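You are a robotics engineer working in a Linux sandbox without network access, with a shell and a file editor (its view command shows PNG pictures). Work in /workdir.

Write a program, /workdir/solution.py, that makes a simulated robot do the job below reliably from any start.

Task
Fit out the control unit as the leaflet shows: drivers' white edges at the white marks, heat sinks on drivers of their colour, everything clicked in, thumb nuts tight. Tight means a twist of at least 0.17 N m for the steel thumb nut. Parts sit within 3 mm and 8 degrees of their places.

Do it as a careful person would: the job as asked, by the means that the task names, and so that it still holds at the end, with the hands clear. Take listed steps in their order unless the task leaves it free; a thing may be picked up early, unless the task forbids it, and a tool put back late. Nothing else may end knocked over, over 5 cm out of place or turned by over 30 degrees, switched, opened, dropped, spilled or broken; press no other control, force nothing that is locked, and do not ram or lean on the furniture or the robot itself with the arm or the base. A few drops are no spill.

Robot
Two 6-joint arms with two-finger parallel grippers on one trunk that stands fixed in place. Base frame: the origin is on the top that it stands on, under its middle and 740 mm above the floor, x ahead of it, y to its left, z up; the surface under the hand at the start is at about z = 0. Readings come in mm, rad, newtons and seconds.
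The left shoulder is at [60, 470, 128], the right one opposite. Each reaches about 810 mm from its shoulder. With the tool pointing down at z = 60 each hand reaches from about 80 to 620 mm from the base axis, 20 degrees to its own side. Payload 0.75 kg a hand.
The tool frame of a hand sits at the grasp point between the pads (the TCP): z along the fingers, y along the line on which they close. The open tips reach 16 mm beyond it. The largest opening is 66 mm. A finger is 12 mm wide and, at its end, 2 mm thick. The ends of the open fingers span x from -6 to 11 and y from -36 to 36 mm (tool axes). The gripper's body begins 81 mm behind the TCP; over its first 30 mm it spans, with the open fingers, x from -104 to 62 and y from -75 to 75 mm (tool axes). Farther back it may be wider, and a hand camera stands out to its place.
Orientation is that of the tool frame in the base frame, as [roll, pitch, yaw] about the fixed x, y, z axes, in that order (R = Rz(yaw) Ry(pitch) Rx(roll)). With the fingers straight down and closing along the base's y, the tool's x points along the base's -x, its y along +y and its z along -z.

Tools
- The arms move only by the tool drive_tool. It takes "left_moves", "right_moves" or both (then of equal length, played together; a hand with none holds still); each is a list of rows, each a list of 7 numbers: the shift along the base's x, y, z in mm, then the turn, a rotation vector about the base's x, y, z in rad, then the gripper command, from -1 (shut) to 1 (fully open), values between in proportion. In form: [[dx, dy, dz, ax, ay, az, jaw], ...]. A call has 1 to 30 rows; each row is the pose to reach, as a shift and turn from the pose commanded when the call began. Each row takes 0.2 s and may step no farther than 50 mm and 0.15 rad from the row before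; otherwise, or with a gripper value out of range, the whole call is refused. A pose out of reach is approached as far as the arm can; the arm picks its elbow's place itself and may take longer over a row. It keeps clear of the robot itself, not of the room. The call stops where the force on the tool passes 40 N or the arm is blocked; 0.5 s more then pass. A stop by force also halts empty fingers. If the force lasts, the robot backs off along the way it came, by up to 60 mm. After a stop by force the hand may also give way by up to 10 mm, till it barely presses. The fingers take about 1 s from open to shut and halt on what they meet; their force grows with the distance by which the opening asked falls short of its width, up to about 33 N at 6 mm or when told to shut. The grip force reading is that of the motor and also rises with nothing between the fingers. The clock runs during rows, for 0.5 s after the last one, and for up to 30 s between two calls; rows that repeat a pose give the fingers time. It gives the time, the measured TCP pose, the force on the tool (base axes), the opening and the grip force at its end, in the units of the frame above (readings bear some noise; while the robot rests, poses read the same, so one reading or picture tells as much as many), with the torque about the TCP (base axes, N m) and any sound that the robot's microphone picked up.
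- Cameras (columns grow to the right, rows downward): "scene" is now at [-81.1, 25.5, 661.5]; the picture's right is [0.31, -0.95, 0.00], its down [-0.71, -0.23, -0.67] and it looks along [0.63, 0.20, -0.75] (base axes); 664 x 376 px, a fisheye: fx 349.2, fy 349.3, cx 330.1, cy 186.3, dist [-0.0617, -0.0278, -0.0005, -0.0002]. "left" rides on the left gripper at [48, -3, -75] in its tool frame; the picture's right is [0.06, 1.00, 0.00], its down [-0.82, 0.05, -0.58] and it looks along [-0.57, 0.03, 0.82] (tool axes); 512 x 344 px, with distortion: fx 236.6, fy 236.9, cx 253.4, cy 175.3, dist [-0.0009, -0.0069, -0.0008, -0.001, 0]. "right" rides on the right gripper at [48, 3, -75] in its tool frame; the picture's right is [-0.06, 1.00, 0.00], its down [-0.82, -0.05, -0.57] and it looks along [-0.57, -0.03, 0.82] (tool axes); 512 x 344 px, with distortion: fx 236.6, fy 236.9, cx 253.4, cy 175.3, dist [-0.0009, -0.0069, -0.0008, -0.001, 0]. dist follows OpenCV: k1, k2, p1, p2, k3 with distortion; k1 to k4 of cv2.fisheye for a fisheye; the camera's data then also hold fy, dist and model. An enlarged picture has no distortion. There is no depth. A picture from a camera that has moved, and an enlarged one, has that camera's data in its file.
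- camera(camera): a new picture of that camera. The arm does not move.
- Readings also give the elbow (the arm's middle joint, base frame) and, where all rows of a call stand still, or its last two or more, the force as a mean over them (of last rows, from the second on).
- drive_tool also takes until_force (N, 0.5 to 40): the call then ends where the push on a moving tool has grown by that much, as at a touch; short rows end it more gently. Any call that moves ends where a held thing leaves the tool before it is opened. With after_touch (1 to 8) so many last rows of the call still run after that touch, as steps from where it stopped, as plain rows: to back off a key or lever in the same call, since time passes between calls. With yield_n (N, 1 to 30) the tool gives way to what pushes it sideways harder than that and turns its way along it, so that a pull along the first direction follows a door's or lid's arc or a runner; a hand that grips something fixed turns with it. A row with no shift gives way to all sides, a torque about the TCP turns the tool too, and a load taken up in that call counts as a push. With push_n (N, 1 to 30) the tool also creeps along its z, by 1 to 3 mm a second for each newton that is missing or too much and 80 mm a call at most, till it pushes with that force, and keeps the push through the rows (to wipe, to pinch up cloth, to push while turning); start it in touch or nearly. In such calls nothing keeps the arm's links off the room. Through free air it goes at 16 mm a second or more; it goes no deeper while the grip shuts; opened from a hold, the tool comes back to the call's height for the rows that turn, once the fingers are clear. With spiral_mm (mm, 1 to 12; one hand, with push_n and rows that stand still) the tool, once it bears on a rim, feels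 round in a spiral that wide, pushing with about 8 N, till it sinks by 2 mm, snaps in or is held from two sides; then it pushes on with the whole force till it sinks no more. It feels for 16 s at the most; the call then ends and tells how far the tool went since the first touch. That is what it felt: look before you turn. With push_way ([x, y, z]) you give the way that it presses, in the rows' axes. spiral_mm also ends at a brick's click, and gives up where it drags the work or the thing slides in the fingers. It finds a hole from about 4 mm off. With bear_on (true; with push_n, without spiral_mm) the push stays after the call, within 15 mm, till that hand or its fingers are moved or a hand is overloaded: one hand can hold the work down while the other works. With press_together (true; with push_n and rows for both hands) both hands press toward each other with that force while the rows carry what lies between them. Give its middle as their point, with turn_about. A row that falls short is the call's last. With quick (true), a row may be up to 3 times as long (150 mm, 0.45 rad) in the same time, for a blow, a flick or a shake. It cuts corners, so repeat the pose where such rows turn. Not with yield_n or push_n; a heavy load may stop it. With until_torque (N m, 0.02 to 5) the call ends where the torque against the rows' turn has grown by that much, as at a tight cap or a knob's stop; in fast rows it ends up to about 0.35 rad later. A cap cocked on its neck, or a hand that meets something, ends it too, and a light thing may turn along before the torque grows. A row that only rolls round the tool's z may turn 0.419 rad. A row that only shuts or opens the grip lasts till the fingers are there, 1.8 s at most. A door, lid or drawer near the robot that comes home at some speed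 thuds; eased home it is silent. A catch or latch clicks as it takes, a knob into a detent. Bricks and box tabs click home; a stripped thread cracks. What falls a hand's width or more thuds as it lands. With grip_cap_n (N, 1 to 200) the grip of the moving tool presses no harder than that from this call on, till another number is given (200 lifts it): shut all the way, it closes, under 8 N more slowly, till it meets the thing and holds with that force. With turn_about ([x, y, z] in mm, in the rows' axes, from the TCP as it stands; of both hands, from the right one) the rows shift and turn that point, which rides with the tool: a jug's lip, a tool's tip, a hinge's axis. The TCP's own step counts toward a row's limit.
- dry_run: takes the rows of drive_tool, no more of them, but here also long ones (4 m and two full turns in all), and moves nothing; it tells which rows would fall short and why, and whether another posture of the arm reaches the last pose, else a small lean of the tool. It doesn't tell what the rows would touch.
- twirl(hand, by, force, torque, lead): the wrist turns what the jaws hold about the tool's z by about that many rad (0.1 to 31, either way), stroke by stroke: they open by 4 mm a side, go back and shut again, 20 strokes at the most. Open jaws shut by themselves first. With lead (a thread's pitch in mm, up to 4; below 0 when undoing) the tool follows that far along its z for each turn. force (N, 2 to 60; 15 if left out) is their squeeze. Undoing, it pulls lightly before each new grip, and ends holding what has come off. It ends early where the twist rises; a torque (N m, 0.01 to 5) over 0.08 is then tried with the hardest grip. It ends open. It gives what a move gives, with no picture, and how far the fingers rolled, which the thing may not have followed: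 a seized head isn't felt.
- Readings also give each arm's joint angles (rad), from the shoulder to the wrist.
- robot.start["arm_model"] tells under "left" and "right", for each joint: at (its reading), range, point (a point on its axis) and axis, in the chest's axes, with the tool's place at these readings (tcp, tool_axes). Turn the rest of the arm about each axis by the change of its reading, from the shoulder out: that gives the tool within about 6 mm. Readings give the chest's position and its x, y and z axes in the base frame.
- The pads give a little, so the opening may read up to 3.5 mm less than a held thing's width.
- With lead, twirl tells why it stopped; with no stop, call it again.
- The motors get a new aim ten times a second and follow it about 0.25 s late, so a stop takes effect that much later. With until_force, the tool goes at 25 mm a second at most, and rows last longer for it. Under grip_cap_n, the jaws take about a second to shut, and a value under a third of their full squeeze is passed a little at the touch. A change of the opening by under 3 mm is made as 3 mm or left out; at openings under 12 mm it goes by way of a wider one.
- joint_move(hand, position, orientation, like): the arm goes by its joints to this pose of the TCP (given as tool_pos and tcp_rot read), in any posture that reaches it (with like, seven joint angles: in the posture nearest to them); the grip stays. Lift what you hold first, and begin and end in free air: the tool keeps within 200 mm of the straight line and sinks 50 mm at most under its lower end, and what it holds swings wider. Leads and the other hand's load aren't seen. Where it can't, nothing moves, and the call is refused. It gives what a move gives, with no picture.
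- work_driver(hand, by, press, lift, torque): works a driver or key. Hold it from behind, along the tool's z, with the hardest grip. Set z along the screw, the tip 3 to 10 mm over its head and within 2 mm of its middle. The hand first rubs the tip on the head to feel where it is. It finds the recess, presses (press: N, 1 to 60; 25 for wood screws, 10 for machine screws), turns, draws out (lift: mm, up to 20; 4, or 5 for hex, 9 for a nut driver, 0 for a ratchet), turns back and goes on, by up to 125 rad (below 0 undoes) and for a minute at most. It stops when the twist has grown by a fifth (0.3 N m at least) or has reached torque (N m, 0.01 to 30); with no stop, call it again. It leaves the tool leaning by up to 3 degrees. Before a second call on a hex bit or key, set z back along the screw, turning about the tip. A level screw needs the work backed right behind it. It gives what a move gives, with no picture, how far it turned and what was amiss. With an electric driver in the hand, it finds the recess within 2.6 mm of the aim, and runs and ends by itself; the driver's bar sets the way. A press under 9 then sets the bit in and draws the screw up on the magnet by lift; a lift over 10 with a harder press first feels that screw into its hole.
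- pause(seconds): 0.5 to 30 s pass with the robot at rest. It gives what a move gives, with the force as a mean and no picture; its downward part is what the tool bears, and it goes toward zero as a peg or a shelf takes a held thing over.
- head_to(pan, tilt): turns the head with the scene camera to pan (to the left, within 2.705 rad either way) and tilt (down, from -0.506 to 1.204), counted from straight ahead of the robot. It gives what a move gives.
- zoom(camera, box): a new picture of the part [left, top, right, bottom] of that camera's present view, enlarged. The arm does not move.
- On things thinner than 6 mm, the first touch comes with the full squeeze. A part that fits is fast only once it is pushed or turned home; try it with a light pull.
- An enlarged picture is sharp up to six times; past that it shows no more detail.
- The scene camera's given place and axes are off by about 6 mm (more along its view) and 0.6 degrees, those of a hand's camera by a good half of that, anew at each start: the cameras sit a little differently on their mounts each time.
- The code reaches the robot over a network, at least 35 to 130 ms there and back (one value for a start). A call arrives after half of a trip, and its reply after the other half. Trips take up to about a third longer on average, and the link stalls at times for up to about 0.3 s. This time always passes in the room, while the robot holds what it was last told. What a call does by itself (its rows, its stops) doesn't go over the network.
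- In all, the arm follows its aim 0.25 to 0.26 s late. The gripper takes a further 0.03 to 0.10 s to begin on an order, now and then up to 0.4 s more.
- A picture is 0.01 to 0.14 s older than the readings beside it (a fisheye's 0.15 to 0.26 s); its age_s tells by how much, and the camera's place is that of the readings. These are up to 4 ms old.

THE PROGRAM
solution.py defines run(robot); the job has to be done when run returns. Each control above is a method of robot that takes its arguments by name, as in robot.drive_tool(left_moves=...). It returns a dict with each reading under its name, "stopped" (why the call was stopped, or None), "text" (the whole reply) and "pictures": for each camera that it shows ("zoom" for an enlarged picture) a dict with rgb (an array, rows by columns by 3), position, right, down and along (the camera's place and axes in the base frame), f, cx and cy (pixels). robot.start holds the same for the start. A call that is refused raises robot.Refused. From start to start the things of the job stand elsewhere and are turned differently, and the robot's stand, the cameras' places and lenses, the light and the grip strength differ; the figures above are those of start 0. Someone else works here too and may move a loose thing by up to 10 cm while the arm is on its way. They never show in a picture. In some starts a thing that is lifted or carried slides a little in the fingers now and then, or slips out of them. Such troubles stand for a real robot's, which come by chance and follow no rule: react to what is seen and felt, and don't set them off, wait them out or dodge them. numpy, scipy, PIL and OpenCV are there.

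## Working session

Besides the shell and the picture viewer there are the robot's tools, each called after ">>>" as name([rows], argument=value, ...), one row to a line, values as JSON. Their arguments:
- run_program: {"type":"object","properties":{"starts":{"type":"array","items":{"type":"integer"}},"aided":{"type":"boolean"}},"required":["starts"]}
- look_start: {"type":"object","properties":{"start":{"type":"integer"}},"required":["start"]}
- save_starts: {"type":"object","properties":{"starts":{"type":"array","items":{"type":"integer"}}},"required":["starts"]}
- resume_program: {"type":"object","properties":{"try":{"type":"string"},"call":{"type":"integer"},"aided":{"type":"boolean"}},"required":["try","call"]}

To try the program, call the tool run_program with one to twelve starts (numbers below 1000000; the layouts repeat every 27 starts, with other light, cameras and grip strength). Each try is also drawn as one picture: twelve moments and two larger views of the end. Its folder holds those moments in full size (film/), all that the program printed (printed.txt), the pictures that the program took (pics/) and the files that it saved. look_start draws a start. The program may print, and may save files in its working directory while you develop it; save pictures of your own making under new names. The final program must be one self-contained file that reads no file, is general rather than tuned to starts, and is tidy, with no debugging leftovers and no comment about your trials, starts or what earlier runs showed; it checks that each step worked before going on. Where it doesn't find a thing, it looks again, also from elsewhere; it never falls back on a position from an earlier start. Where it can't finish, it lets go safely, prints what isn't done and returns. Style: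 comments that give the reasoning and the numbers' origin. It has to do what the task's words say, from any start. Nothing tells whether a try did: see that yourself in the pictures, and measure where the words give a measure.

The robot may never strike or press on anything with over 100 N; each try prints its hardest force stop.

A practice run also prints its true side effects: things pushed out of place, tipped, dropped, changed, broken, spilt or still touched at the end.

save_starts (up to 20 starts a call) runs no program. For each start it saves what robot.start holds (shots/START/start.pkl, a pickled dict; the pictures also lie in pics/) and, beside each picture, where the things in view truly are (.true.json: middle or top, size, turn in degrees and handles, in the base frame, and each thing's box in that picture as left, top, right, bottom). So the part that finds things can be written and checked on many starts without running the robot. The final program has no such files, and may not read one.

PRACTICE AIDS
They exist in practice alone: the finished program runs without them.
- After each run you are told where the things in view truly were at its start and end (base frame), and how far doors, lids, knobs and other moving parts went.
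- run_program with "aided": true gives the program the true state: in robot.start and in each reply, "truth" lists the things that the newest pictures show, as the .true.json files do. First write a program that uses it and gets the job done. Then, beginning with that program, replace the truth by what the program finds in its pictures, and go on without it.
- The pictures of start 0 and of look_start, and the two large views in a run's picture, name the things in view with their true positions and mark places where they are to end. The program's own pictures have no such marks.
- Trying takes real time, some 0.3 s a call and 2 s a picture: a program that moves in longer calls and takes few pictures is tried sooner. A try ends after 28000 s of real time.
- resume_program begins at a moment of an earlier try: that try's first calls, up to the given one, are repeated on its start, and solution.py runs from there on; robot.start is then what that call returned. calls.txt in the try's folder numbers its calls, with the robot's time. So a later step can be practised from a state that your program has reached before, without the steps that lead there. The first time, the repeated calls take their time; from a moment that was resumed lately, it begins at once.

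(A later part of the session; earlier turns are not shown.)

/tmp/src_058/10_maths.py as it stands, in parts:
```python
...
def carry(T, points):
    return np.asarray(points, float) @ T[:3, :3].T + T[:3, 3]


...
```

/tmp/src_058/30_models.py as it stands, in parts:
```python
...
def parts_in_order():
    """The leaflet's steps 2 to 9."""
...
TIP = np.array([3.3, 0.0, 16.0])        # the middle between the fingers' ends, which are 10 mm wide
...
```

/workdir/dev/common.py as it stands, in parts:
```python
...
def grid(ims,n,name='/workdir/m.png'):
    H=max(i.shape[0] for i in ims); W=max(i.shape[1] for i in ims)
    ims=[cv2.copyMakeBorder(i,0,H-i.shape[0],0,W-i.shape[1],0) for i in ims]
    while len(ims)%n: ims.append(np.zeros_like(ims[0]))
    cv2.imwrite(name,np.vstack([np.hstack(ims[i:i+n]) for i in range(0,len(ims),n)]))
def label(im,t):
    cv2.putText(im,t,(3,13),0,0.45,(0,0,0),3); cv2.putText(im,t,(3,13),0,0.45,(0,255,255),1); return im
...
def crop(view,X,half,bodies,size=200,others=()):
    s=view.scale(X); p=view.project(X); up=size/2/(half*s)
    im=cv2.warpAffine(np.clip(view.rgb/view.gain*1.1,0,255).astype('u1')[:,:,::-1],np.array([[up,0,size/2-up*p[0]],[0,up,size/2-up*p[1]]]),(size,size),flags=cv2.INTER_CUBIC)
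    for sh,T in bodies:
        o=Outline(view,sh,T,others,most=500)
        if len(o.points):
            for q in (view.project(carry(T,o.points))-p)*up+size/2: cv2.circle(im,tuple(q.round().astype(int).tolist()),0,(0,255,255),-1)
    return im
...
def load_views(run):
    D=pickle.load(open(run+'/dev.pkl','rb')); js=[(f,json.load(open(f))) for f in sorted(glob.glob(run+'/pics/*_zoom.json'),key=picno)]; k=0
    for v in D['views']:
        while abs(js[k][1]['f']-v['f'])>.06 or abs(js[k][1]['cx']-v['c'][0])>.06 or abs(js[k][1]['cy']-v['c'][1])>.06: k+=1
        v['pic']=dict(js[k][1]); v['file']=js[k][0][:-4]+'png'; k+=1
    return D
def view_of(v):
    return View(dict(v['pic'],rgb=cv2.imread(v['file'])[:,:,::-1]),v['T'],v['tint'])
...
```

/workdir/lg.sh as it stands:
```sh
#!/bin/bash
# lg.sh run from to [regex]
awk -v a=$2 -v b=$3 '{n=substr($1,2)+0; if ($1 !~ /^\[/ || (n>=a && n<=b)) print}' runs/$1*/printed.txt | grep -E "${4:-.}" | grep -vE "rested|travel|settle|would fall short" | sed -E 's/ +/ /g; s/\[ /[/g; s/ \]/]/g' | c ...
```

```bash
cd /workdir && grep -hE "CHECKPOINT|TROUBLE" runs/058_start12/printed.txt | cut -c1-120
```

```text
[81] CHECKPOINT set up
[191] CHECKPOINT red driver
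[298] CHECKPOINT green driver
[325] CHECKPOINT blue driver
[405] CHECKPOINT purple driver
[434] CHECKPOINT red sink
[471] CHECKPOINT green sink
[557] CHECKPOINT blue sink
[586] CHECKPOINT purple sink
[647] CHECKPOINT red fuse
[748] TROUBLE the blue fuse does not go in
[862] TROUBLE the blue fuse has not clicked in
[912] TROUBLE the blue fuse looks different from each side
[1001] TROUBLE the blue fuse has not clicked in
[1097] CHECKPOINT blue fuse
[1193] CHECKPOINT yellow fuse
[1331] TROUBLE the white relay does not go in
[1441] TROUBLE the white relay has not clicked in
[1514] CHECKPOINT white relay
[1593] CHECKPOINT green block
[1658] CHECKPOINT orange block
[1695] CHECKPOINT orange bridge
[1828] CHECKPOINT steel nut
[1958] CHECKPOINT steel nut
[2005] CHECKPOINT black fan
```

```bash
cd /workdir && W=130 ./lg.sh 058_start12 700 1097 '^\[' | grep -vE "trim|before|  unit|giver|given|rack|see blue fuse 24" | head -170
```

```text
[703] unit 0.81 373 [0.14 -0.05 0.05 -0.04 -0.04 0.04] z -0.2
[703] held blue fuse 0.4 181 [0.08 0.17 -0.3 0.59 -0.23 -0.57] opening 3.8
[703] held again 0.58 154 [0.03 0.93 -0.05 1.86 -0.63 -2.8]
[703] miss [-1.01 -0.64 -0. 0.89 -1.46 0.02] 9.53
[703] miss [-1.01 -0.64 -0. 0.89 -1.46 0.02] 9.53
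[709] unit 0.81 406 [0.19 0.08 0.15 -0.03 0.03 -0.11] z -0.05
[709] held blue fuse 0.42 172 [-0.03 0.31 -0.16 0.39 0.27 -0.27] opening 3.8
[709] held again 0.56 150 [0.19 0.88 -0.48 2.15 0.6 -2.63]
[709] miss [1.59 3.09 0. 1.88 -1.83 0.33] 5.25
[709] miss [1.59 3.09 0. 1.88 -1.83 0.33] 5.25
[715] unit 0.84 380 [-0.16 -0.06 -0.34 0.03 0.05 0.19] z -0.38
[715] held blue fuse 0.45 171 [-0.19 0.35 0.16 0.37 -0.5 -0.38] opening 3.8
[715] held again 0.58 154 [-0.18 0.91 0.24 2.14 -0.49 -2.54]
[715] miss [1.34 0.6 0. 0.08 -1.17 -0.63] 5.31
[716] height [0.62 1.35 11.93 0.54 -0.52 -0.82] [-5.0, 5.1, 11.7]
[717] height [0.54 1.4 11.98 0.21 -0.71 -0.79] [-9.3, 9.7, 10.5]
[718] height [0.66 4.33 11.58 1.51 -1.34 0.31] [-1.8, 4.6, 17.6]
[726] height [0.61 1.93 11.53 -0.6 -1.59 0.74] [-2.5, 2.7, 13.4]
[727] height [0.61 2.03 11.53 -0.6 -1.59 0.74] [-3.8, 3.3, 11.0]
[728] height [0.7 2. 11.34 0.39 -1.9 1.82] [-2.6, 9.7, 15.6]
[735] height [-2.77 1.33 15.62 -0.65 -1.78 0.08] [-2.3, 2.7, 15.9]
[736] height [-2.76 1.42 15.64 -0.74 -1.84 0.11] [-1.8, 0.8, 11.7]
[737] height [2.06 6.82 11.4 0.62 -3.35 0.74] [-0.8, 0.4, 15.6]
[739] height [1.92 6.73 11.35 1.36 -4.12 1.19] [-3.5, 10.9, 14.6]
[740] height [1.82 6.78 11.3 2.27 -4.95 1.89] [-4.6, 15.5, 16.7]
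[741] height [1.5 6.71 11.15 3.19 -5.94 2.39] [-5.2, 12.7, 17.7]
[742] height [1.02 6.8 10.84 3.92 -7.23 2.96] [-2.8, 11.8, 20.6]
[743] height [0.89 6.84 10.71 4.86 -8.36 3.25] [1.4, 3.5, 23.8]
[744] height [0.74 6.93 10.53 6.11 -9.28 3.62] [-6.1, 16.3, 21.0]
[745] height [0.51 7.07 10.38 7.13 -10.13 3.53] [-6.1, 10.7, 21.1]
[746] press 8 [-8.3, 12.3, 12.2] [345.74 157.72 55.96]
[747] press 13 [-4.4, 8.1, 22.4] [345.91 157.43 55.91]
[748] press 18 [-3.1, 9.7, 32.2] [345.91 157.38 55.75]
[748] TROUBLE the blue fuse does not go in
[752] miss [-0.14 -1.73 -0. -3.79 -2.84 0.42] 27.37
[755] unit 0.86 355 [1.22 1.58 0.21 0.02 -0. -0.2] z -0.18
[755] held blue fuse 0.41 185 [-0.43 0.25 -0.03 0.72 0.01 -1.02] opening 3.8
[755] held again 0.56 165 [-1.11 0.92 1.56 1.97 0.2 -2.87]
[755] miss [-0.25 -2.29 0. -0.14 1.61 -0.47] 9.33
[755] miss [-0.25 -2.29 0. -0.14 1.61 -0.47] 9.33
[762] unit 0.84 369 [0.06 -0.04 -0.18 -0.02 -0.03 -0.2] z -0.35
[762] held blue fuse 0.37 202 [0.06 0.15 -0.26 0.5 0.43 -0.51] opening 3.8
[762] held again 0.59 163 [-0.04 1. 0.43 2.05 0.96 -2.98]
[762] miss [0.87 -0.91 0. -0.48 -0.23 0.28] 5.51
[762] miss [0.87 -0.91 0. -0.48 -0.23 0.28] 5.51
[768] unit 0.84 373 [-0.25 0.07 -0.08 -0.03 0.01 0.04] z -0.43
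[768] held blue fuse 0.39 197 [0.15 0.24 -0.17 0.52 0.24 -0.59] opening 3.8
[768] held again 0.57 163 [-0.31 0.94 0.31 2.18 -1.1 -2.67]
[768] miss [0.83 -0.67 0. -0.13 -0.11 -0.01] 5.52
[768] miss [0.83 -0.67 0. -0.13 -0.11 -0.01] 5.52
[774] unit 0.85 385 [-0.61 0.62 0.05 0.05 0.04 -0.22] z -0.38
[774] held blue fuse 0.4 192 [-0.09 0.39 -0.01 0.96 -0.16 -1.13] opening 3.8
[774] held again 0.58 163 [-0.25 1. 0.51 2.09 -0.1 -2.98]
[774] miss [0.91 0.89 0. 0.3 0.36 -0.18] 5.4
[774] miss [0.91 0.89 0. 0.3 0.36 -0.18] 5.4
[780] unit 0.84 384 [-1.31 0.06 0.24 0.03 -0. -0.25] z -0.14
[780] held blue fuse 0.59 163 [-0.23 0.87 0.31 1.83 -0.46 -2.46] opening 3.8
[780] held again 0.59 163 [-0.29 0.97 1.05 1.91 1.6 -2.85]
[780] miss [1.06 0.42 0. -0.76 0.92 -0.03] 5.87
[781] height [0.3 1.25 12.47 -0.08 1.6 -0.05] [-14.0, 9.0, 15.2]
[782] height [0.31 1.24 12.5 -0.26 1.48 -0.06] [-13.4, 9.3, 11.5]
[783] height [0.06 2.86 12.17 0.97 0.93 0.27] [-3.7, 5.3, 19.7]
[793] height [1.51 1.22 12.18 -0.6 0.5 0.08] [-6.5, 7.3, 11.1]
[794] height [1.51 1.21 12.2 -0.69 0.38 0.01] [-4.3, 5.1, 10.4]
[795] height [7.59 7.67 5.92 0.92 -1.37 0.22] [-0.1, -2.4, 13.7]
[797] height [7.63 8.27 5.59 1.62 -2.38 1.04] [-1.3, 6.3, 15.5]
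[798] height [8.01 10.45 5.01 2.79 -3.42 1.59] [-0.5, 5.4, 19.4]
[799] height [8.08 12.35 3.89 4.29 -4.31 2.05] [-2.0, 7.4, 15.7]
[800] height [7.57 16.64 1.46 5.98 -5.03 2.73] [1.0, 3.4, 14.9]
[801] press 8 [-4.5, 9.5, 12.5] [338.92 145.29 45.11]
[802] press 13 [-6.2, 11.3, 22.7] [339.08 144.78 44.66]
[803] press 18 [0.2, 5.7, 30.2] [339. 144.45 44.59]
[804] press 22 [0.3, 6.2, 37.9] [338.85 144.1 44.63]
[804] sounds []
[808] unit 0.69 410 [-4.21 1.82 -0.2 -0.04 -0.11 -1.47] z -0.32
[808] seated blue fuse 0.24 285 [-0.62 -0.43 1.02 0.88 -3.87 -0.27]
[817] press 8 [0.4, -1.7, 3.2] [351. 155.97 54.59]
[818] press 14 [0.2, 1.0, 18.2] [350.09 156.76 52.2]
[819] press 20 [0.0, 0.3, 23.6] [350.09 156.76 52.1]
[820] press 26 [3.2, -3.9, 33.1] [350.19 156.86 52.09]
[821] STOPPED drive_tool stopped in row 3 (left hand): the force on the tool passed its limit at 40 N (the readings are from after
[826] unit 0.66 525 [0.28 0.32 0.12 0.1 0.01 0.17] z -0.21
[826] seated blue fuse 0.07 314 [0.11 0.08 0.05 -0.16 0.34 0.11]
[835] press 8 [-1.5, 2.7, 0.2] [352.05 156.63 53.38]
[836] press 14 [2.6, -3.1, 17.6] [352.55 157.35 51.28]
[837] press 20 [2.9, -4.4, 28.2] [352.66 157.25 51.18]
[838] press 26 [0.5, -0.4, 28.6] [352.66 157.12 51.08]
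[839] press 32 [0.7, -1.4, 36.5] [352.66 157.22 51.08]
[844] unit 0.64 472 [0.09 -0.31 0. -0.02 -0.04 -0.04] z -0.21
[844] seated blue fuse 0.11 271 [0.59 0.2 0.16 -0.02 -1.68 1.56]
[853] press 8 [-0.1, -0.1, 2.2] [351.43 158.21 55.27]
[854] press 14 [-3.6, 1.7, 16.2] [350.84 159.09 51.98]
[855] press 20 [1.4, -0.2, 27.9] [350.82 159.16 51.88]
[856] press 26 [1.0, -1.3, 34.4] [350.84 159.14 51.88]
[857] STOPPED drive_tool stopped in row 3 (left hand): the force on the tool passed its limit at 45 N (the readings are from after
[862] unit 0.68 484 [-0.14 0.28 0.06 0.05 0.09 -0.06] z -0.15
[862] seated blue fuse 0.09 274 [-0.02 -0.12 -0.07 0.27 0.8 0.3]
[862] TROUBLE the blue fuse has not clicked in
[865] PLAN blue fuse 3 left 0 0.0 0.1 left 0.0 0.1
[869] see blue fuse 300 0.55 1.39 [339.86 137.15 53.73] moved [-12.82 -19.38 -1.16] tilt 1.05
[869] see blue fuse 1 0.42 0.87 [340.63 139.62 58.17] moved [-12.05 -16.91 3.28] tilt 1.88
[869] PLAN blue fuse 2 left 0 0.0 0.12 left 0.0 2.37
[873] see blue fuse 300 0.62 1.46 [339.1 141.52 64.94] moved [-0.76 4.37 11.21] tilt 1.75
[873] see blue fuse 1 0.54 1.53 [339.18 141.48 62.7] moved [-0.68 4.33 8.97] tilt 9.58
[876] see blue fuse 1 0.59 1.64 [339.11 140.21 60.08] moved [0.01 -1.31 -4.86] tilt 4.95
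[876] see blue fuse 300 0.6 1.6 [339.16 140.01 59.62] moved [0.05 -1.5 -5.31] tilt 4.58
[881] at part [-0.79 -0.26 0.43 -0.18 3.26 -0.04] [-1.4, 1.6, 1.4]
[882] shut 3.8 32.9 [-0.96 0.14 0.75 -0.33 3.09 -0.04]
[884] held blue fuse 0.58 324 [0.53 0.2 -0.35 -0.32 -2.55 0.96] opening 3.8
[884] held again 0.61 313 [1.94 -0.08 -0.96 -1.09 -5.67 0.88]
[884] ASIDE blue fuse [118.51 2.49 9.5]
[888] held blue fuse 0.58 307 [0.37 0.34 -0.07 0.09 -2.18 0.85] opening 3.8
[888] held again 0.6 321 [-0.49 0.33 -1.85 0.22 1.99 0.89]
[892] PLAN blue fuse 3 right 0 7.2 13.73 right 7.2 10.87
[900] see blue fuse 300 0.52 0.42 [128.28 -16.35 14.9] moved [7.41 -11.48 5.4] tilt 8.42
[900] see blue fuse 1 0.5 0.45 [128.55 -16.11 14.77] moved [7.68 -11.24 5.27] tilt 5.8
[900] PLAN blue fuse 3 right 0 10.56 15.94 right 10.56 16.14
[904] see blue fuse 300 0.61 0.49 [128.97 -17.56 12.6] moved [0.69 -1.22 -2.31] tilt 14.3
[904] PLAN blue fuse 3 right 0 3.84 6.23 right 3.84 12.69
[908] see blue fuse 300 0.61 0.51 [126.95 -14.57 13.61] moved [-2.03 2.99 1.02] tilt 6.37
[908] PLAN blue fuse 3 right 0 7.2 16.25 right 7.2 10.87
[912] see blue fuse 300 0.58 0.54 [128.55 -16.93 14.16] moved [1.61 -2.36 0.55] tilt 10.21
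[912] TROUBLE the blue fuse looks different from each side
[915] PLAN blue fuse 3 right 0 10.56 17.22 right 10.56 16.14
[919] see blue fuse 300 0.6 0.5 [128.7 -17.22 14.79] moved [0.15 -0.29 0.62] tilt 9.13
[923] see blue fuse 1 0.55 0.43 [128.28 -16.35 13.62] moved [-0.42 0.86 -1.16] tilt 8.38
[923] see blue fuse 300 0.57 0.45 [128.08 -15.94 11.76] moved [-0.62 1.28 -3.03] tilt 8.06
[926] at part [0.49 -0.8 -0.6 -0.12 -0.39 0.08] [-3.8, -7.0, 3.2]
[927] shut 3.8 33.2 [-0.09 -0.73 -0.1 0.03 -0.45 -0.06]
[929] held blue fuse 0.45 124 [-0.01 -0.44 -0.31 -0.05 -0.65 0.34] opening 3.8
[929] held again 0.51 155 [-0.54 -1.02 -0.85 -0.43 2.9 2.71]
[932] miss [-3.85 -5.77 -0.01 -2.67 1.03 -0.08] 45.31
[935] unit 0.85 285 [-0.46 -0.64 -0.37 -0.26 -0.04 0.03] z -0.52
[935] held blue fuse 0.49 125 [-0.22 -0.39 -0.22 -0.8 -0.11 0.1] opening 3.8
[935] held again 0.5 164 [-0.77 -1.13 -0.41 -3.54 2.99 0.16]
[935] miss [-1.17 -0.87 0. -0.2 0.41 0.15] 8.38
[935] miss [-1.17 -0.87 0. -0.2 0.41 0.15] 8.38
[937] unit 0.85 257 [0.26 0.15 0.53 0.05 -0.05 0.05] z 0.01
[937] held blue fuse 0.5 129 [-0.39 -0.44 0. -1.29 0.17 0.17] opening 3.8
[937] held again 0.56 143 [-1.75 -0.5 0.65 -1.57 6.2 0.16]
[937] miss [0.1 0.02 -0. 0.08 -0.03 -0.39] 8.46
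[938] height [0.47 0.86 14.68 0.91 -0.22 -0.5] [-4.0, -7.2, 8.9]
[939] height [0.47 0.86 14.68 0.91 -0.22 -0.5] [-3.0, -6.7, 6.1]
[940] height [0.96 -5.02 8.51 -1.01 -1.19 0.39] [0.6, 1.8, 8.6]
[942] height [0.87 -7.13 8.46 -1.77 -2.45 0.98] [7.1, 13.4, 11.7]
[943] height [1.2 -12.16 5.7 -3.36 -3.64 2.04] [8.2, 16.3, 14.4]
[944] height [-2.77 -17.1 2.15 -5.11 -4.88 3.5] [-1.0, 2.6, 14.0]
[945] press 8 [4.8, 10.9, 12.4] [346.85 140.75 58.95]
[946] press 13 [6.0, 15.0, 16.6] [346.44 137.94 58.74]
[947] press 18 [10.7, 24.0, 21.9] [346.01 133.51 57.95]
[948] press 22 [10.1, 22.2, 25.8] [344.72 126.73 56.47]
[948] sounds []
[952] unit 0.84 394 [-1.32 7.69 -0.22 0.08 -0.03 -4.04] z -0.22
[952] seated blue fuse 0.21 353 [0.08 0.43 -0.1 0.02 0.03 0.12]
[962] press 8 [0.0, 0.1, 2.1] [353.84 146.87 55.95]
[963] press 14 [-0.4, 2.2, 13.7] [351.91 149.17 52.35]
[964] press 20 [4.6, -4.2, 29.2] [351.96 149.22 52.25]
[965] press 26 [5.6, -6.0, 35.6] [352.03 149.32 52.24]
[970] unit 0.67 506 [-0.16 0.29 0.21 0.15 0.08 0.04] z -0.01
[970] seated blue fuse 0.07 314 [0.17 0.05 0.01 -0.07 0.18 0.26]
[977] press 8 [0.7, 0.1, 2.7] [353.15 148.36 55.93]
[978] press 14 [0.0, 1.3, 13.9] [351.11 149.73 52.34]
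[979] press 20 [5.6, -4.3, 27.1] [351.07 149.77 52.23]
[980] press 26 [4.5, -4.4, 34.0] [351.1 149.84 52.12]
[981] press 32 [5.0, -4.3, 40.2] [351.09 149.93 52.12]
[986] unit 0.66 518 [0.14 0.16 -0.13 0.02 -0.02 -0.06] z -0.15
[986] seated blue fuse 0.16 354 [-0.47 0.12 1.29 -0.66 -3.41 -0.13]
[992] press 8 [-1.2, 2.7, 0.8] [354.88 145.61 51.75]
[993] press 14 [-3.8, 4.2, 14.6] [355.38 145.81 51.05]
[994] press 20 [0.6, -1.6, 25.0] [355.36 145.48 50.95]
```

```bash
cd /workdir && W=130 ./lg.sh 058_start12 647 703 '^\[' | grep -vE "trim|before|  unit|rack" | head -40; cat > dev/t32.py <<'EOF'
# crops round the fingertips with the held part drawn: run:call[:half]
exec(open('/workdir/dev/common.py').read())
ims=[]; C={}
for a in sys.argv[1:]:
    run,call,*h=a.split(':'); D=C[run]=C.get(run) or load_views('/workdir/runs/'+run)
    v=[v for v in D['views'] if v['call']==int(call)][-1]
    bodies=[] if v['held'] is None else [(parts_in_order()[v['held']].shape,v['tool']@v['grip'])]
    ims.append(label(crop(view_of(v),carry(v['tool'],TIP),float(h[0]) if h else 22,bodies if len(h)<2 else [],300),a[4:22]))
grid(ims,4)
EOF
cat dev/common.py
```

```text
[647] TRUE red blade fuse [-67.08 -38.62 55.95] yaw -180 tilt 3
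[647] CHECKPOINT red fuse
[647] PLAN blue fuse 3 right 1 21.92 22.8 left 0.0 0.09
[653] see blue fuse 24 0.76 0.72 [320.88 -353. 3.91] moved [-0.59 1.18 0.35] tilt 1.26
[656] see blue fuse 1 0.8 0.72 [320.83 -353.28 3.82] moved [-0.05 -0.29 -0.09] tilt 0.65
[658] at part [-0.3 -0.43 -0.03 -0.33 1.93 0.41] [1.8, 0.1, 3.2]
[659] shut 17.5 32.9 [0.11 -1.01 0.6 -0.24 1.94 0.14]
[661] held blue fuse 0.62 357 [-0.82 0.1 -0.19 -0.11 2.73 -0.21] opening 17.5
[664] held blue fuse 0.63 357 [-0.87 0.22 -0.07 0.26 2.74 0.02] opening 17.5
[669] giver 0.58 569 [-0.7 -0.83 -0.94 0.13 -0.09 -0.05]
[669] given 0.4 221 [1.57 -0.2 0.82 0.69 0.01 -0.84]
[672] giver 0.63 496 [-0.72 -0.48 0.09 -0.16 -0.03 0.1]
[672] given 0.52 270 [1.77 0.14 -0.04 -0.38 -2.48 0.38]
[679] at part [-1.1 -0.35 -0.47 -2.33 -1.27 0.14] [-2.3, 6.6, 0.5]
[680] shut 4.0 32.0 [0.44 -0.47 0.71 -2.19 -1.25 0.17]
[684] held blue fuse 0.62 171 [-0.8 0.09 -0.03 0.39 -0.85 0.39] opening 3.8
[686] miss [3.04 -2.15 0. -3.13 -3.33 0.39] 32.28
[690] unit 0.68 461 [0.26 0.08 -0.22 0.02 -0.17 -0.12] z -0.23
[690] held blue fuse 0.41 170 [-0.29 0.21 -0.14 0.56 -2.16 0.37] opening 3.8
[690] held again 0.62 154 [-5.29 0.89 12.05 -0.53 30.88 -2.63]
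[690] miss [2.18 -1.47 -0. 30.98 -1.77 -2.12] 12.71
[690] miss [2.18 -1.47 -0. 30.98 -1.77 -2.12] 12.71
[697] unit 0.82 374 [-0.31 -0.21 -0.01 0.01 0.2 0.12] z -0.24
[697] held blue fuse 0.46 173 [0.22 0.3 -0.38 0.88 0.08 -0.97] opening 3.8
[697] held again 0.58 153 [0.1 0.87 0.16 2.14 0.95 -2.47]
[697] miss [-0.71 -1.3 0. 0.02 -0.31 0.69] 9.52
[697] miss [-0.71 -1.3 0. 0.02 -0.31 0.69] 9.52
[703] unit 0.81 373 [0.14 -0.05 0.05 -0.04 -0.04 0.04] z -0.2
[703] held blue fuse 0.4 181 [0.08 0.17 -0.3 0.59 -0.23 -0.57] opening 3.8
[703] held again 0.58 154 [0.03 0.93 -0.05 1.86 -0.63 -2.8]
[703] miss [-1.01 -0.64 -0. 0.89 -1.46 0.02] 9.53
[703] miss [-1.01 -0.64 -0. 0.89 -1.46 0.02] 9.53
import pickle,glob,sys,time,json
for _f in sorted(glob.glob('/workdir/src/[0-9]*.py')): exec(compile(open(_f).read(),_f,'exec'))
def log(*a): print(*[np.round(x,2) if isinstance(x,(float,np.floating)) else x for x in a])
np.set_printoptions(precision=3,suppress=True,linewidth=170)
def camT(d): 
    R=np.array([d['right'],d['down'],d['along']]).T
    U,_,V=np.linalg.svd(R); return pose(U@V,d['position'])
def draw(view,bodies,up=2,gain=1.3,others=()):
    im=cv2.resize(np.clip(view.rgb*gain,0,255).astype('u1')[:,:,::-1],None,fx=up,fy=up,interpolation=cv2.INTER_CUBIC)
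    im=np.ascontiguousarray(im)
    for i,(sh,T) in enumerate(bodies):
        o=Outline(view,sh,T,[b for j,b in enumerate(bodies) if j!=i]+list(others),most=3000)
        if not len(o.points): continue
        at,off,st=o.match(view,T,2.5)
        for p,f,s,c in zip(at,off,st,o.crease):
            col=(0,255,0) if abs(f)<1 and s>0.3 else ((255,0,255) if not c else (255,200,0))
            cv2.circle(im,tuple(np.round((p+.5)*up-.5).astype(int).tolist()),1 if up>=2 else 0,col,-1)
    return im
def grid(ims,n,name='/workdir/m.png'):
    H=max(i.shape[0] for i in ims); W=max(i.shape[1] for i in ims)
    ims=[cv2.copyMakeBorder(i,0,H-i.shape[0],0,W-i.shape[1],0) for i in ims]
    while len(ims)%n: ims.append(np.zeros_like(ims[0]))
    cv2.imwrite(name,np.vstack([np.hstack(ims[i:i+n]) for i in range(0,len(ims),n)]))
def label(im,t):
    cv2.putText(im,t,(3,13),0,0.45,(0,0,0),3); cv2.putText(im,t,(3,13),0,0.45,(0,255,255),1); return im
def refine_dims(build,P,free,views,Ts,others=None,rounds=4,reach=(6,4,3,2.5),sig=2.0,verbose=True):
    """joint least squares over named dimensions and the views' poses"""
    P=dict(P); P0=dict(P); Ts=list(Ts)
    for rd in range(rounds):
        sh=build(P); rows=[]; nf=len(free); n=nf+6*len(views)
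        dsh=[]
        for k in free:
            Q=dict(P); Q[k]+=0.01; dsh.append([ (a.points-b.points)/0.01 for a,b in zip(build(Q,True),sh.solids)])
        A=[];b=[];w=[]
        for i,(v,T) in enumerate(zip(views,Ts)):
            oth=others[i] if others else ()
            o=Outline(v,sh,T,oth,3000,blind=oth)
            if len(o.points)<10: continue
            at,off,st=o.match(v,T,reach[min(rd,len(reach)-1)])
            J=pixel_slopes(v,T,o.points,o.across); M=np.zeros((len(at),n)); M[:,nf+6*i:nf+6*i+6]=J
            ids=sh.edge_id[o.index]
            Pa=np.array([sh.solids[k].points[a] for k,a,_ in ids]); Pb=np.array([sh.solids[k].points[c] for k,_,c in ids])
            t=(np.linalg.norm(o.points-Pa,axis=1)/np.linalg.norm(Pb-Pa,axis=1))[:,None]
            for j,D in enumerate(dsh):
                d=np.array([D[k][a] for k,a,_ in ids])*(1-t)+t*np.array([D[k][c] for k,_,c in ids])
                M[:,j]=(J[:,:3]*d).sum(1)
            A.append(M); b.append(off); w.append(st*np.where(o.crease,.5,1))
        A=np.vstack(A); b=np.concatenate(b); w=np.concatenate(w); x=np.zeros(n)
        reg=np.r_[np.full(nf,1/sig**2),np.tile([.01,.01,.01,10,10,10],len(views))]
        r0=np.r_[[P0[k]-P[k] for k in free],np.zeros(6*len(views))]
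        for it in range(8):
            s=max(0.5,reach[min(rd,len(reach)-1)]/(2+it))
            ww=w/(1+((b-A@x)/s)**2)**2
            H=A.T@(A*ww[:,None])+np.diag(reg); x=np.linalg.solve(H,A.T@(ww*b)+reg*r0)
        for j,k in enumerate(free): P[k]+=x[j]
        Ts=[T@step(x[nf+6*i:nf+6*i+6]) for i,T in enumerate(Ts)]
    sd=np.sqrt(np.diag(np.linalg.inv(H)))[:nf]
    if verbose: print('rms',np.sqrt((ww*(b-A@x)**2).sum()/ww.sum()).round(3),' '.join(f'{k}={P[k]:.2f}({s:.2f})' for k,s in zip(free,sd)))
    return P,Ts
def thin(sh,keep):
    for a in('edge_at','edge_way','face_a','face_b','edge_id','edge_sharp'): setattr(sh,a,getattr(sh,a)[keep])
    return sh
def refine2(solids,P,free,obs,Ts,reach=(6,4,3,2.5),sig=2.0,cut=None,spacing=.5,posereg=None,T0=None):
    """obs: (view, arg, pose number[, others]); solids(P,arg) -> list of solids"""
    P=dict(P); P0=dict(P); Ts=list(Ts); nf=len(free); n=nf+6*len(Ts)
    for rc in reach:
        A=[];b=[];w=[];cache={}
        for ob in obs:
            v,arg,i=ob[:3]; oth=ob[3] if len(ob)>3 else ()
            if arg not in cache:
                sh=Shape(solids(P,arg),spacing)
                if cut: thin(sh,cut(sh.edge_at))
                ds=[]
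                for k in free:
                    Q=dict(P); Q[k]+=0.01; ds.append([(a.points-c.points)/0.01 for a,c in zip(solids(Q,arg),sh.solids)])
                cache[arg]=sh,ds
            sh,dsh=cache[arg]; T=Ts[i]
            o=Outline(v,sh,T,oth,3000,blind=oth)
            if len(o.points)<10: continue
            at,off,st=o.match(v,T,rc)
            J=pixel_slopes(v,T,o.points,o.across); M=np.zeros((len(at),n)); M[:,nf+6*i:nf+6*i+6]=J
            ids=sh.edge_id[o.index]
            Pa=np.array([sh.solids[k].points[a] for k,a,_ in ids]); Pb=np.array([sh.solids[k].points[c] for k,_,c in ids])
            t=(np.linalg.norm(o.points-Pa,axis=1)/np.linalg.norm(Pb-Pa,axis=1))[:,None]
            for j,D in enumerate(dsh):
                d=np.array([D[k][a] for k,a,_ in ids])*(1-t)+t*np.array([D[k][c] for k,_,c in ids])
                M[:,j]=(J[:,:3]*d).sum(1)
            A.append(M); b.append(off); w.append(st*np.where(o.crease,.3,1))
        A=np.vstack(A); b=np.concatenate(b); w=np.concatenate(w); x=np.zeros(n)
        pr=np.tile([.01,.01,.01,10,10,10],len(Ts)) if posereg is None else np.concatenate(posereg)
        reg=np.r_[np.full(nf,1/sig**2),pr]
        r0=np.r_[[P0[k]-P[k] for k in free],np.zeros(6*len(Ts)) if T0 is None else np.concatenate([gap(a,c) for a,c in zip(Ts,T0)])]
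        for it in range(8):
            s=max(0.5,rc/(2+it)); ww=w/(1+((b-A@x)/s)**2)**2
            H=A.T@(A*ww[:,None])+np.diag(reg); x=np.linalg.solve(H,A.T@(ww*b)+reg*r0)
        for j,k in enumerate(free): P[k]+=x[j]
        Ts=[T@step(x[nf+6*i:nf+6*i+6]) for i,T in enumerate(Ts)]
    sd=np.sqrt(np.diag(np.linalg.inv(H)))[:nf]
    print('rms',np.sqrt((ww*(b-A@x)**2).sum()/ww.sum()).round(3),'inl',(ww.sum()/w.sum()).round(2),' '.join(f'{k}={P[k]:.2f}({s:.2f})' for k,s in zip(free,sd)))
    return P,Ts
KN={'motor driver':'driver','heat sink':'sink','blade fuse':'fuse','terminal block':'block'}
def myname(n):
    for a,b in KN.items(): n=n.replace(a,b)
    return {'relay':'white relay','fan bridge':'orange bridge','steel thumb nut':'steel nut','square fan':'black fan'}.get(n,n)
def crop(view,X,half,bodies,size=200,others=()):
    s=view.scale(X); p=view.project(X); up=size/2/(half*s)
    im=cv2.warpAffine(np.clip(view.rgb/view.gain*1.1,0,255).astype('u1')[:,:,::-1],np.array([[up,0,size/2-up*p[0]],[0,up,size/2-up*p[1]]]),(size,size),flags=cv2.INTER_CUBIC)
    for sh,T in bodies:
        o=Outline(view,sh,T,others,most=500)
        if len(o.points):
            for q in (view.project(carry(T,o.points))-p)*up+size/2: cv2.circle(im,tuple(q.round().astype(int).tolist()),0,(0,255,255),-1)
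    return im
def picno(f): return int(f.split('/')[-1].split('_')[0])
def load_views(run):
    D=pickle.load(open(run+'/dev.pkl','rb')); js=[(f,json.load(open(f))) for f in sorted(glob.glob(run+'/pics/*_zoom.json'),key=picno)]; k=0
    for v in D['views']:
        while abs(js[k][1]['f']-v['f'])>.06 or abs(js[k][1]['cx']-v['c'][0])>.06 or abs(js[k][1]['cy']-v['c'][1])>.06: k+=1
        v['pic']=dict(js[k][1]); v['file']=js[k][0][:-4]+'png'; k+=1
    return D
def view_of(v):
    return View(dict(v['pic'],rgb=cv2.imread(v['file'])[:,:,::-1]),v['T'],v['tint'])
def load_plan(run,k=0):
    fs=sorted(glob.glob(run+'/pics/*.json'),key=picno); i=[n for n,f in enumerate(fs) if f.endswith('scene.json') and picno(f)>0][k]
    ps=[dict(json.load(open(f)),rgb=cv2.imread(f[:-4]+'png')[:,:,::-1]) for f in fs[i:i+9]]
    return stitched(ps[0],ps[1:])
```

```bash
cd /workdir && rm -f m.png && python3 dev/t32.py 058_start12:684 058_start12:690 058_start12:697 058_start12:715 058_start12:884 058_start12:929 058_start12:937 058_start35:827
```

```text
(no output)
```

View /workdir/m.png

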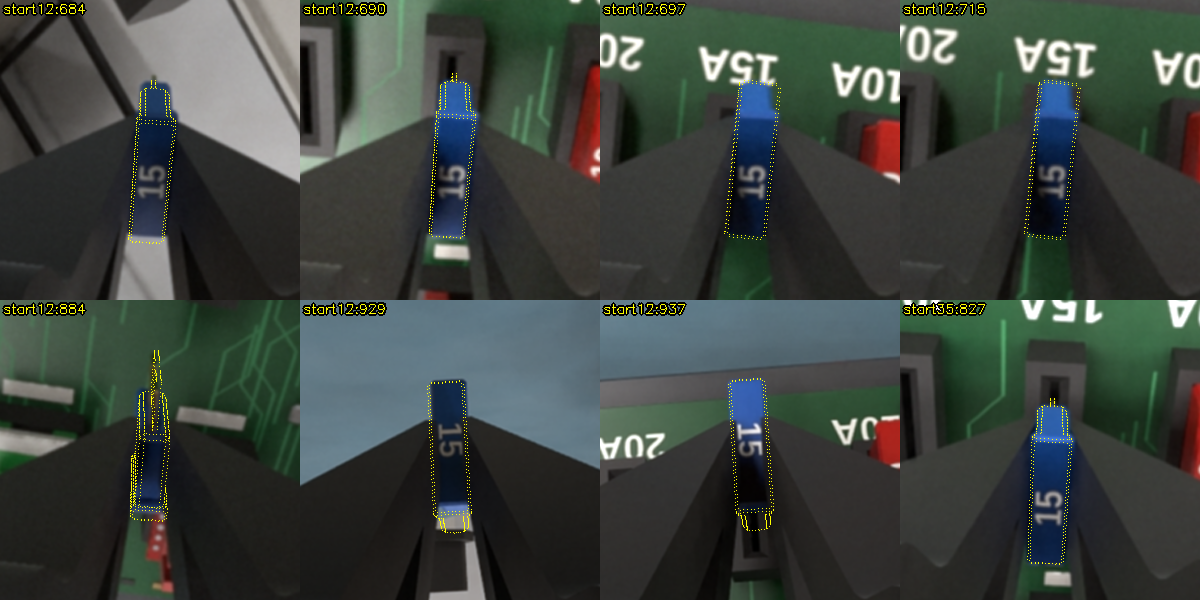

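```bash
cd /workdir && cat > dev/t33.py <<'EOF'
import re,glob,sys,numpy as np
for f in sorted(glob.glob('runs/05[3-9]_*/printed.txt')):
    L=open(f).read().split('\n')
    for i,l in enumerate(L):
        if 'held again' in l:
            n=lambda s:[float(x) for x in re.findall(r'-?\d+\.?\d*',s)]
            a=n(l); h=L[i-2]; b=n(h); bf=n(L[i-1])[1]
            best=max(b[1],bf if bf>b[1]-.03 else 0)
            if a[1]>max(best+.15,.5) and a[2]>.6*b[2]: print(f.split('/')[1],' '.join(h.split()[:6]),bf,'->',a[1:])
EOF
python3 dev/t33.py
```

```text
054_start5 [701] held blue fuse 0.28 115 0.28 -> [0.57, 172.0, 2.38, -0.26, -5.59, -0.64, -24.68, 1.5]
055_start5 [1330] held black fan 0.18 750 0.15 -> [0.75, 755.0, -0.02, 0.06, -6.1, 0.01, -0.37, -0.05]
056_start0 [491] held blue fuse 0.48 143 0.27 -> [0.64, 99.0, 1.86, -0.53, -1.95, -2.09, -0.26, 0.06]
056_start0 [549] held yellow fuse 0.48 139 0.34 -> [0.65, 126.0, 1.3, -0.19, -2.85, -1.34, 0.43, -1.24]
056_start0 [719] held orange block 0.34 342 0.16 -> [0.69, 371.0, 1.55, -0.27, 0.91, -2.24, 0.04, -0.11]
056_start1 [304] held purple driver 0.21 256 0.19 -> [0.89, 241.0, -3.55, 0.33, -2.4, 1.43, -0.51, 0.09]
056_start1 [653] held blue fuse 0.37 125 0.3 -> [0.53, 159.0, -1.11, -0.03, 4.77, 0.29, -1.75, 1.3]
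056_start4 [858] held orange block 0.43 351 0.23 -> [0.73, 346.0, -1.04, 0.11, -1.13, 0.73, 0.32, -0.64]
056_start6 [901] held yellow fuse 0.23 148 0.19 -> [0.73, 176.0, -3.98, 0.41, 0.69, 0.72, -0.51, -1.18]
056_start6 [960] held white relay 0.51 405 0.32 -> [0.71, 436.0, -1.29, 0.09, 2.77, 0.57, -2.28, -0.4]
056_start8 [1341] held green block 0.45 496 0.18 -> [0.77, 489.0, 0.65, 0.17, -3.26, 0.41, -1.25, 0.12]
056_start8 [1394] held orange block 0.2 366 0.13 -> [0.68, 383.0, -1.43, -0.02, -2.16, 0.35, 0.07, 0.38]
056_start9 [561] held blue fuse 0.44 144 0.39 -> [0.6, 167.0, -2.09, 0.02, 5.33, -0.16, 1.56, -0.14]
058_start12 [690] held blue fuse 0.41 170 0.43 -> [0.62, 154.0, -5.29, 0.89, 12.05, -0.53, 30.88, -2.63]
058_start12 [755] held blue fuse 0.41 185 0.4 -> [0.56, 165.0, -1.11, 0.92, 1.56, 1.97, 0.2, -2.87]
058_start12 [1244] held white relay 0.34 395 0.49 -> [0.65, 393.0, 0.03, 0.06, 2.03, -0.85, -1.45, 0.29]
058_start13 [700] held yellow fuse 0.46 161 0.22 -> [0.63, 162.0, -0.92, 0.06, -0.35, 0.52, -2.41, 0.46]
058_start14 [816] held green block 0.43 347 0.26 -> [0.71, 350.0, 1.62, 0.19, -0.7, 0.91, 0.21, 0.01]
058_start16 [292] held green driver 0.31 229 0.11 -> [0.88, 327.0, -4.82, 0.78, -0.52, 4.33, 9.03, 0.85]
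058_start16 [1110] held green block 0.4 355 0.23 -> [0.57, 347.0, -1.2, -0.04, -0.41, 0.05, 0.16, 0.28]
058_start17 [485] held red fuse 0.26 270 0.13 -> [0.81, 248.0, 4.55, -0.19, 4.57, -0.73, -22.03, 0.81]
058_start18 [433] held green sink 0.48 349 0.45 -> [0.82, 367.0, -10.65, 0.86, -2.69, 2.95, 18.22, -0.16]
058_start19 [499] held red fuse 0.39 162 0.29 -> [0.72, 176.0, -2.17, 0.06, 0.14, 0.2, -1.15, -0.51]
058_start28 [269] held purple driver 0.21 228 0.11 -> [0.91, 242.0, -3.82, 0.38, -2.37, 2.04, 0.74, -0.75]
058_start28 [627] held blue fuse 0.37 146 0.32 -> [0.54, 157.0, -0.63, 0.1, 3.71, 0.46, -1.74, 0.27]
058_start35 [682] held red fuse 0.18 146 0.12 -> [0.61, 157.0, -1.37, 0.1, -0.23, 0.28, -2.01, 0.05]
058_start35 [781] held blue fuse 0.5 363 0.28 -> [0.74, 361.0, 1.82, 0.33, 0.39, 0.96, -5.16, -0.49]
058_start35 [820] held blue fuse 0.18 144 0.17 -> [0.68, 119.0, 0.8, -0.02, 3.55, -0.19, -1.6, 0.3]
058_start35 [1044] held blue fuse 0.26 110 0.21 -> [0.54, 73.0, -2.51, -0.39, 0.59, 0.19, 11.21, 2.0]
```

```bash
cd /workdir && W=120 ./lg.sh 058_start12 1230 1514 '^\[' | grep -vE "trim|before|  unit|giver|given|rack|miss" | head -110
```

```text
[1230] held white relay 0.22 421 [-0.25 -0.04 0.19 0.31 0.75 0.78] opening 13.0
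[1230] held again 0.32 432 [0.64 -0.05 0.76 0.15 0.09 0.82]
[1237] unit 0.71 645 [0.04 -0.37 0.14 -0.03 -0.06 0.07] z -0.09
[1237] held white relay 0.61 397 [-0.4 -0.01 0.99 0.02 3.41 -0.] opening 12.8
[1244] unit 0.69 621 [0.15 -0.08 -0.08 -0.06 0.01 -0.11] z -0.18
[1244] held white relay 0.34 395 [-0.05 -0.04 0.02 -0.12 0.95 0.55] opening 12.8
[1244] held again 0.65 393 [0.03 0.06 2.03 -0.85 -1.45 0.29]
[1248] unit 0.72 664 [-0.22 0.14 0.17 0.14 0.05 0.06] z -0.01
[1248] held white relay 0.62 391 [0.47 0.02 -1.01 -0.1 1.23 -0.04] opening 12.8
[1255] unit 0.73 655 [-0.07 0.08 -0.23 -0.01 -0.03 0.05] z -0.24
[1255] held white relay 0.6 392 [0.36 0.05 -0.73 0.02 0.87 0.18] opening 12.8
[1261] unit 0.73 662 [-0.18 0.01 -0. -0.01 0.04 -0.03] z -0.24
[1261] held white relay 0.72 393 [0.5 -0. -1.07 -0.05 1.32 -0.01] opening 12.8
[1262] height [-0.62 1.22 5.73 0.65 0.29 0.03] [-6.1, 4.8, 4.0]
[1263] height [-0.67 1.16 5.73 0.58 0.2 0.03] [-4.4, 4.2, 4.6]
[1264] height [0.13 0.03 5.13 0.29 -0.15 -0.14] [1.0, -0.4, 11.3]
[1274] height [1.51 -0.87 5.13 0.43 -0.64 0.27] [-2.6, 7.5, 4.7]
[1275] height [1.51 -0.87 5.13 0.43 -0.64 0.27] [-3.1, 4.5, 8.9]
[1276] height [1.47 -0.88 4.84 0.63 -0.72 0.37] [2.1, -1.0, 16.2]
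[1285] height [-1.92 -0.55 5.13 0.96 0.2 0.12] [-2.8, 4.6, 8.2]
[1286] height [-1.94 -0.47 5.23 1.11 0.22 0.17] [-5.5, 7.9, 3.9]
[1287] height [-2.05 -0.63 4.83 1.02 0.29 -0.05] [-1.9, 2.8, 10.6]
[1297] height [1.09 1.55 4.98 2.13 -0.62 -0.34] [-4.2, 7.5, 2.0]
[1298] height [0.99 1.53 4.98 2.13 -0.62 -0.34] [-3.4, 6.1, 8.6]
[1299] height [0.99 1.48 4.79 2.26 -0.79 -0.19] [-1.8, 3.4, 9.4]
[1307] height [-1.74 -2.12 5.33 1.48 -0.26 -0.51] [-4.0, 5.6, 6.8]
[1308] height [-1.71 -2.08 5.34 1.57 -0.32 -0.47] [-5.9, 7.1, 4.8]
[1309] height [-1.74 -2.22 5.03 1.29 -0.26 -0.59] [-1.6, 2.8, 9.6]
[1319] height [-1.18 1.42 5.11 2.87 -0.83 0.87] [-1.0, 6.3, 7.5]
[1320] height [-1.3 1.42 5.21 2.91 -0.79 0.87] [-5.3, 10.8, 4.6]
[1321] height [-1.31 1.4 4.7 2.87 -0.77 1.07] [-1.8, 2.3, 10.7]
[1329] height [0.54 -2.22 5.27 2.13 -1.39 0.14] [-4.2, 6.7, 0.8]
[1330] height [0.56 -2.18 5.28 2.21 -1.45 0.19] [-3.3, 7.2, 4.3]
[1331] height [0.55 -2.37 4.88 2.09 -1.78 -0.] [-3.9, 4.9, 10.0]
[1331] TROUBLE the white relay does not go in
[1339] unit 0.79 530 [1.57 -13.22 0.11 -0.08 0.02 0.39] z -0.15
[1339] held white relay 0.68 406 [0.09 -0.14 -0.44 -1.43 1.13 0.03] opening 12.8
[1344] unit 0.71 650 [0.01 -0.21 0.13 -0.02 -0.12 -0.03] z -0.01
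[1344] held white relay 0.58 394 [0.18 0.03 -0.62 -0.45 1.24 0.02] opening 12.8
[1344] held again 0.59 393 [-0.18 0.09 0.16 -0.9 0.36 0.21]
[1345] height [0.17 -0.03 6.37 0.09 0.1 0.17] [-6.5, 7.9, 6.9]
[1346] height [0.13 0.09 6.37 0.13 0.14 0.17] [-6.1, 7.8, 6.8]
[1347] height [0.34 -0.2 5.97 0.09 0.02 0.02] [-0.7, 0.8, 16.8]
[1356] height [1.46 0.28 6.78 0.04 -0.37 0.12] [-2.0, 1.7, 3.8]
[1357] height [1.19 0.12 6.48 0.04 -0.37 0.12] [-2.9, 3.2, 6.6]
[1358] height [0.61 -0.59 5.87 -0.12 -0.4 0.01] [-0.2, 0.1, 11.9]
[1368] height [-2.56 0.07 6.78 0.56 0.45 0.13] [-6.0, 5.7, 6.1]
[1369] height [-2.51 0.04 6.78 0.49 0.36 0.13] [-5.9, 6.3, 4.4]
[1370] height [-2.67 -0.68 5.97 0.33 0.34 0.08] [-2.5, 4.0, 9.7]
[1378] height [0.84 1.79 7.81 0.98 -0.9 -0.07] [-5.5, 5.1, 6.6]
[1379] height [0.82 1.8 7.81 0.84 -1.08 -0.07] [-5.0, 7.3, 7.2]
[1380] height [3.58 4.47 6.34 0.98 -1.57 -0.22] [-0.8, -2.1, 12.2]
[1382] height [3.66 4.22 6.24 0.87 -1.63 -0.08] [-2.2, 2.5, 10.3]
[1383] height [3.29 3.31 6.13 0.65 -1.75 0.28] [1.0, -0.4, 16.9]
[1384] height [3.65 1.65 5.93 0.29 -2.04 0.17] [-3.2, 2.9, 13.7]
[1385] height [2.11 -4.08 0.49 -0.93 -2.32 0.1] [2.0, 2.1, 11.6]
[1386] press 8 [-3.3, 5.2, 10.0] [309.73 168.66 63.49]
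[1387] press 13 [-1.7, 2.8, 14.8] [309.73 168.56 63.49]
[1388] press 18 [-2.3, 1.2, 19.7] [309.71 168.68 63.5]
[1389] press 22 [-0.2, -1.1, 21.7] [309.73 168.59 63.3]
[1390] press 26 [-0.1, -1.3, 28.1] [309.64 168.69 63.2]
[1390] sounds []
[1394] unit 0.65 583 [-5.11 -2.36 0.05 0.12 -0. -1.32] z 0.04
[1394] seated white relay 0.2 643 [-0.18 -0.47 1. -1.06 0.73 -0.08]
[1400] press 8 [-4.5, 4.9, 8.0] [317.13 165.04 75.02]
[1401] press 14 [-3.4, 3.1, 12.7] [317.19 165.11 74.82]
[1402] press 20 [-0.3, 0.7, 22.4] [317.17 165.23 74.73]
[1403] press 26 [0.9, -1.5, 30.2] [317.14 165.25 74.52]
[1404] STOPPED drive_tool stopped in row 3 (left hand): the force on the tool passed its limit at 40 N (the readings are
[1409] unit 0.67 696 [0.33 -0.07 0.01 0.01 0.04 -0.16] z 0.05
[1409] seated white relay 0.25 545 [0.44 -0.41 0.89 -0.75 0.19 -0.09]
[1417] press 8 [-3.0, 4.5, 10.7] [316.65 165.33 75.21]
[1418] press 14 [-1.0, -0.3, 18.1] [316.75 165.33 75.11]
[1419] press 20 [2.3, -4.3, 26.9] [316.85 165.33 75.11]
[1420] press 26 [0.2, 0.7, 29.2] [316.61 165.42 75.11]
[1421] press 32 [3.7, -3.8, 37.0] [316.37 165.48 75.11]
[1426] unit 0.69 695 [-0.18 0.16 -0.17 0.01 -0.02 0.05] z -0.12
[1426] seated white relay 0.36 643 [1.45 -0.51 1.28 -0.77 2.33 0.1]
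[1433] press 8 [-1.2, 1.3, 8.4] [316.38 165.21 74.81]
[1434] press 14 [4.2, -4.1, 16.9] [316.4 165.19 74.7]
[1435] press 20 [1.7, -1.4, 18.6] [316.38 165.31 74.61]
[1436] press 26 [7.3, -7.5, 33.4] [316.4 165.29 74.5]
[1441] unit 0.69 713 [0.02 0.06 0.06 -0.01 0.04 -0.06] z -0.07
[1441] seated white relay 0.25 545 [0.58 -0.42 0.84 -0.56 -0.26 -0.07]
[1441] TROUBLE the white relay has not clicked in
[1444] PLAN white relay 3 left 0 0.0 0.1 left 0.0 0.1
[1448] see white relay 24 0.44 0.28 [288.8 191.69 48.33] moved [-27.28 26.97 -11.86] tilt 6.7
[1448] see white relay 300 0.32 0.3 [303.45 161.69 57.75] moved [-12.64 -3.03 -2.44] tilt 49.18
[1448] see white relay 1 0.33 0.38 [302.42 168.77 63.45] moved [-13.66 4.05 3.26] tilt 6.36
[1448] PLAN white relay 3 left 1 20.96 21.49 right 3.84 7.1
[1453] see white relay 24 0.33 0.15 [314. 176.89 46.34] moved [25.2 -14.8 -1.99] tilt 1.71
[1453] see white relay 300 0.65 0.54 [309.02 166.44 62.29] moved [20.22 -25.25 13.96] tilt 3.49
[1453] see white relay 1 0.27 0.09 [315.04 177.24 43.53] moved [26.24 -14.45 -4.8] tilt 2.26
[1453] PLAN white relay 3 left 0 0.0 0.26 left 0.0 0.1
[1458] see white relay 24 0.31 0.19 [306.88 167. 51.17] moved [-2.14 0.56 -11.12] tilt 3.06
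[1458] see white relay 300 0.31 0.51 [285.68 198.94 59.07] moved [-23.34 32.51 -3.22] tilt 3.98
[1458] see white relay 1 0.64 0.37 [309.2 168.09 63.51] moved [0.18 1.65 1.22] tilt 3.61
[1461] see white relay 1 0.55 0.5 [309.36 168.14 62.71] moved [0.16 0.06 -0.8] tilt 6.97
[1461] see white relay 24 0.33 0.16 [307.99 164.25 52.87] moved [-1.22 -3.83 -10.64] tilt 3.04
[1461] see white relay 300 0.68 0.55 [309.01 166.69 61.23] moved [-0.19 -1.4 -2.29] tilt 0.2
[1466] at part [-0.27 0.15 -0.23 -0.23 3.24 0.13] [0.4, -0.3, 3.0]
[1467] shut 13.0 32.9 [-0.2 -0.38 1.06 -0.16 3.16 0.15]
[1469] held white relay 0.77 404 [0.08 0.16 -0.54 0.94 0.08 0.07] opening 12.8
[1476] unit 0.66 621 [-0.09 -0.13 -0.12 -0.03 0.03 0.05] z -0.18
[1476] held white relay 0.62 399 [-0.18 0.1 0.18 0.41 -0.81 0.01] opening 12.8
[1478] unit 0.66 623 [0.34 -0.12 0.14 -0.02 -0.02 -0.05] z -0.04
[1478] held white relay 0.63 397 [-0.01 0.13 -0.33 0.9 0.13 -0.08] opening 12.8
[1480] unit 0.65 625 [-0.31 -0.07 0.05 0.02 0.02 0.01] z 0.01
[1480] held white relay 0.61 397 [0.06 0.11 -0.4 0.82 0.16 -0.06] opening 12.8
[1481] height [-0.05 0.25 6.71 0.61 0.38 -0.08] [-2.5, 4.2, 3.3]
```

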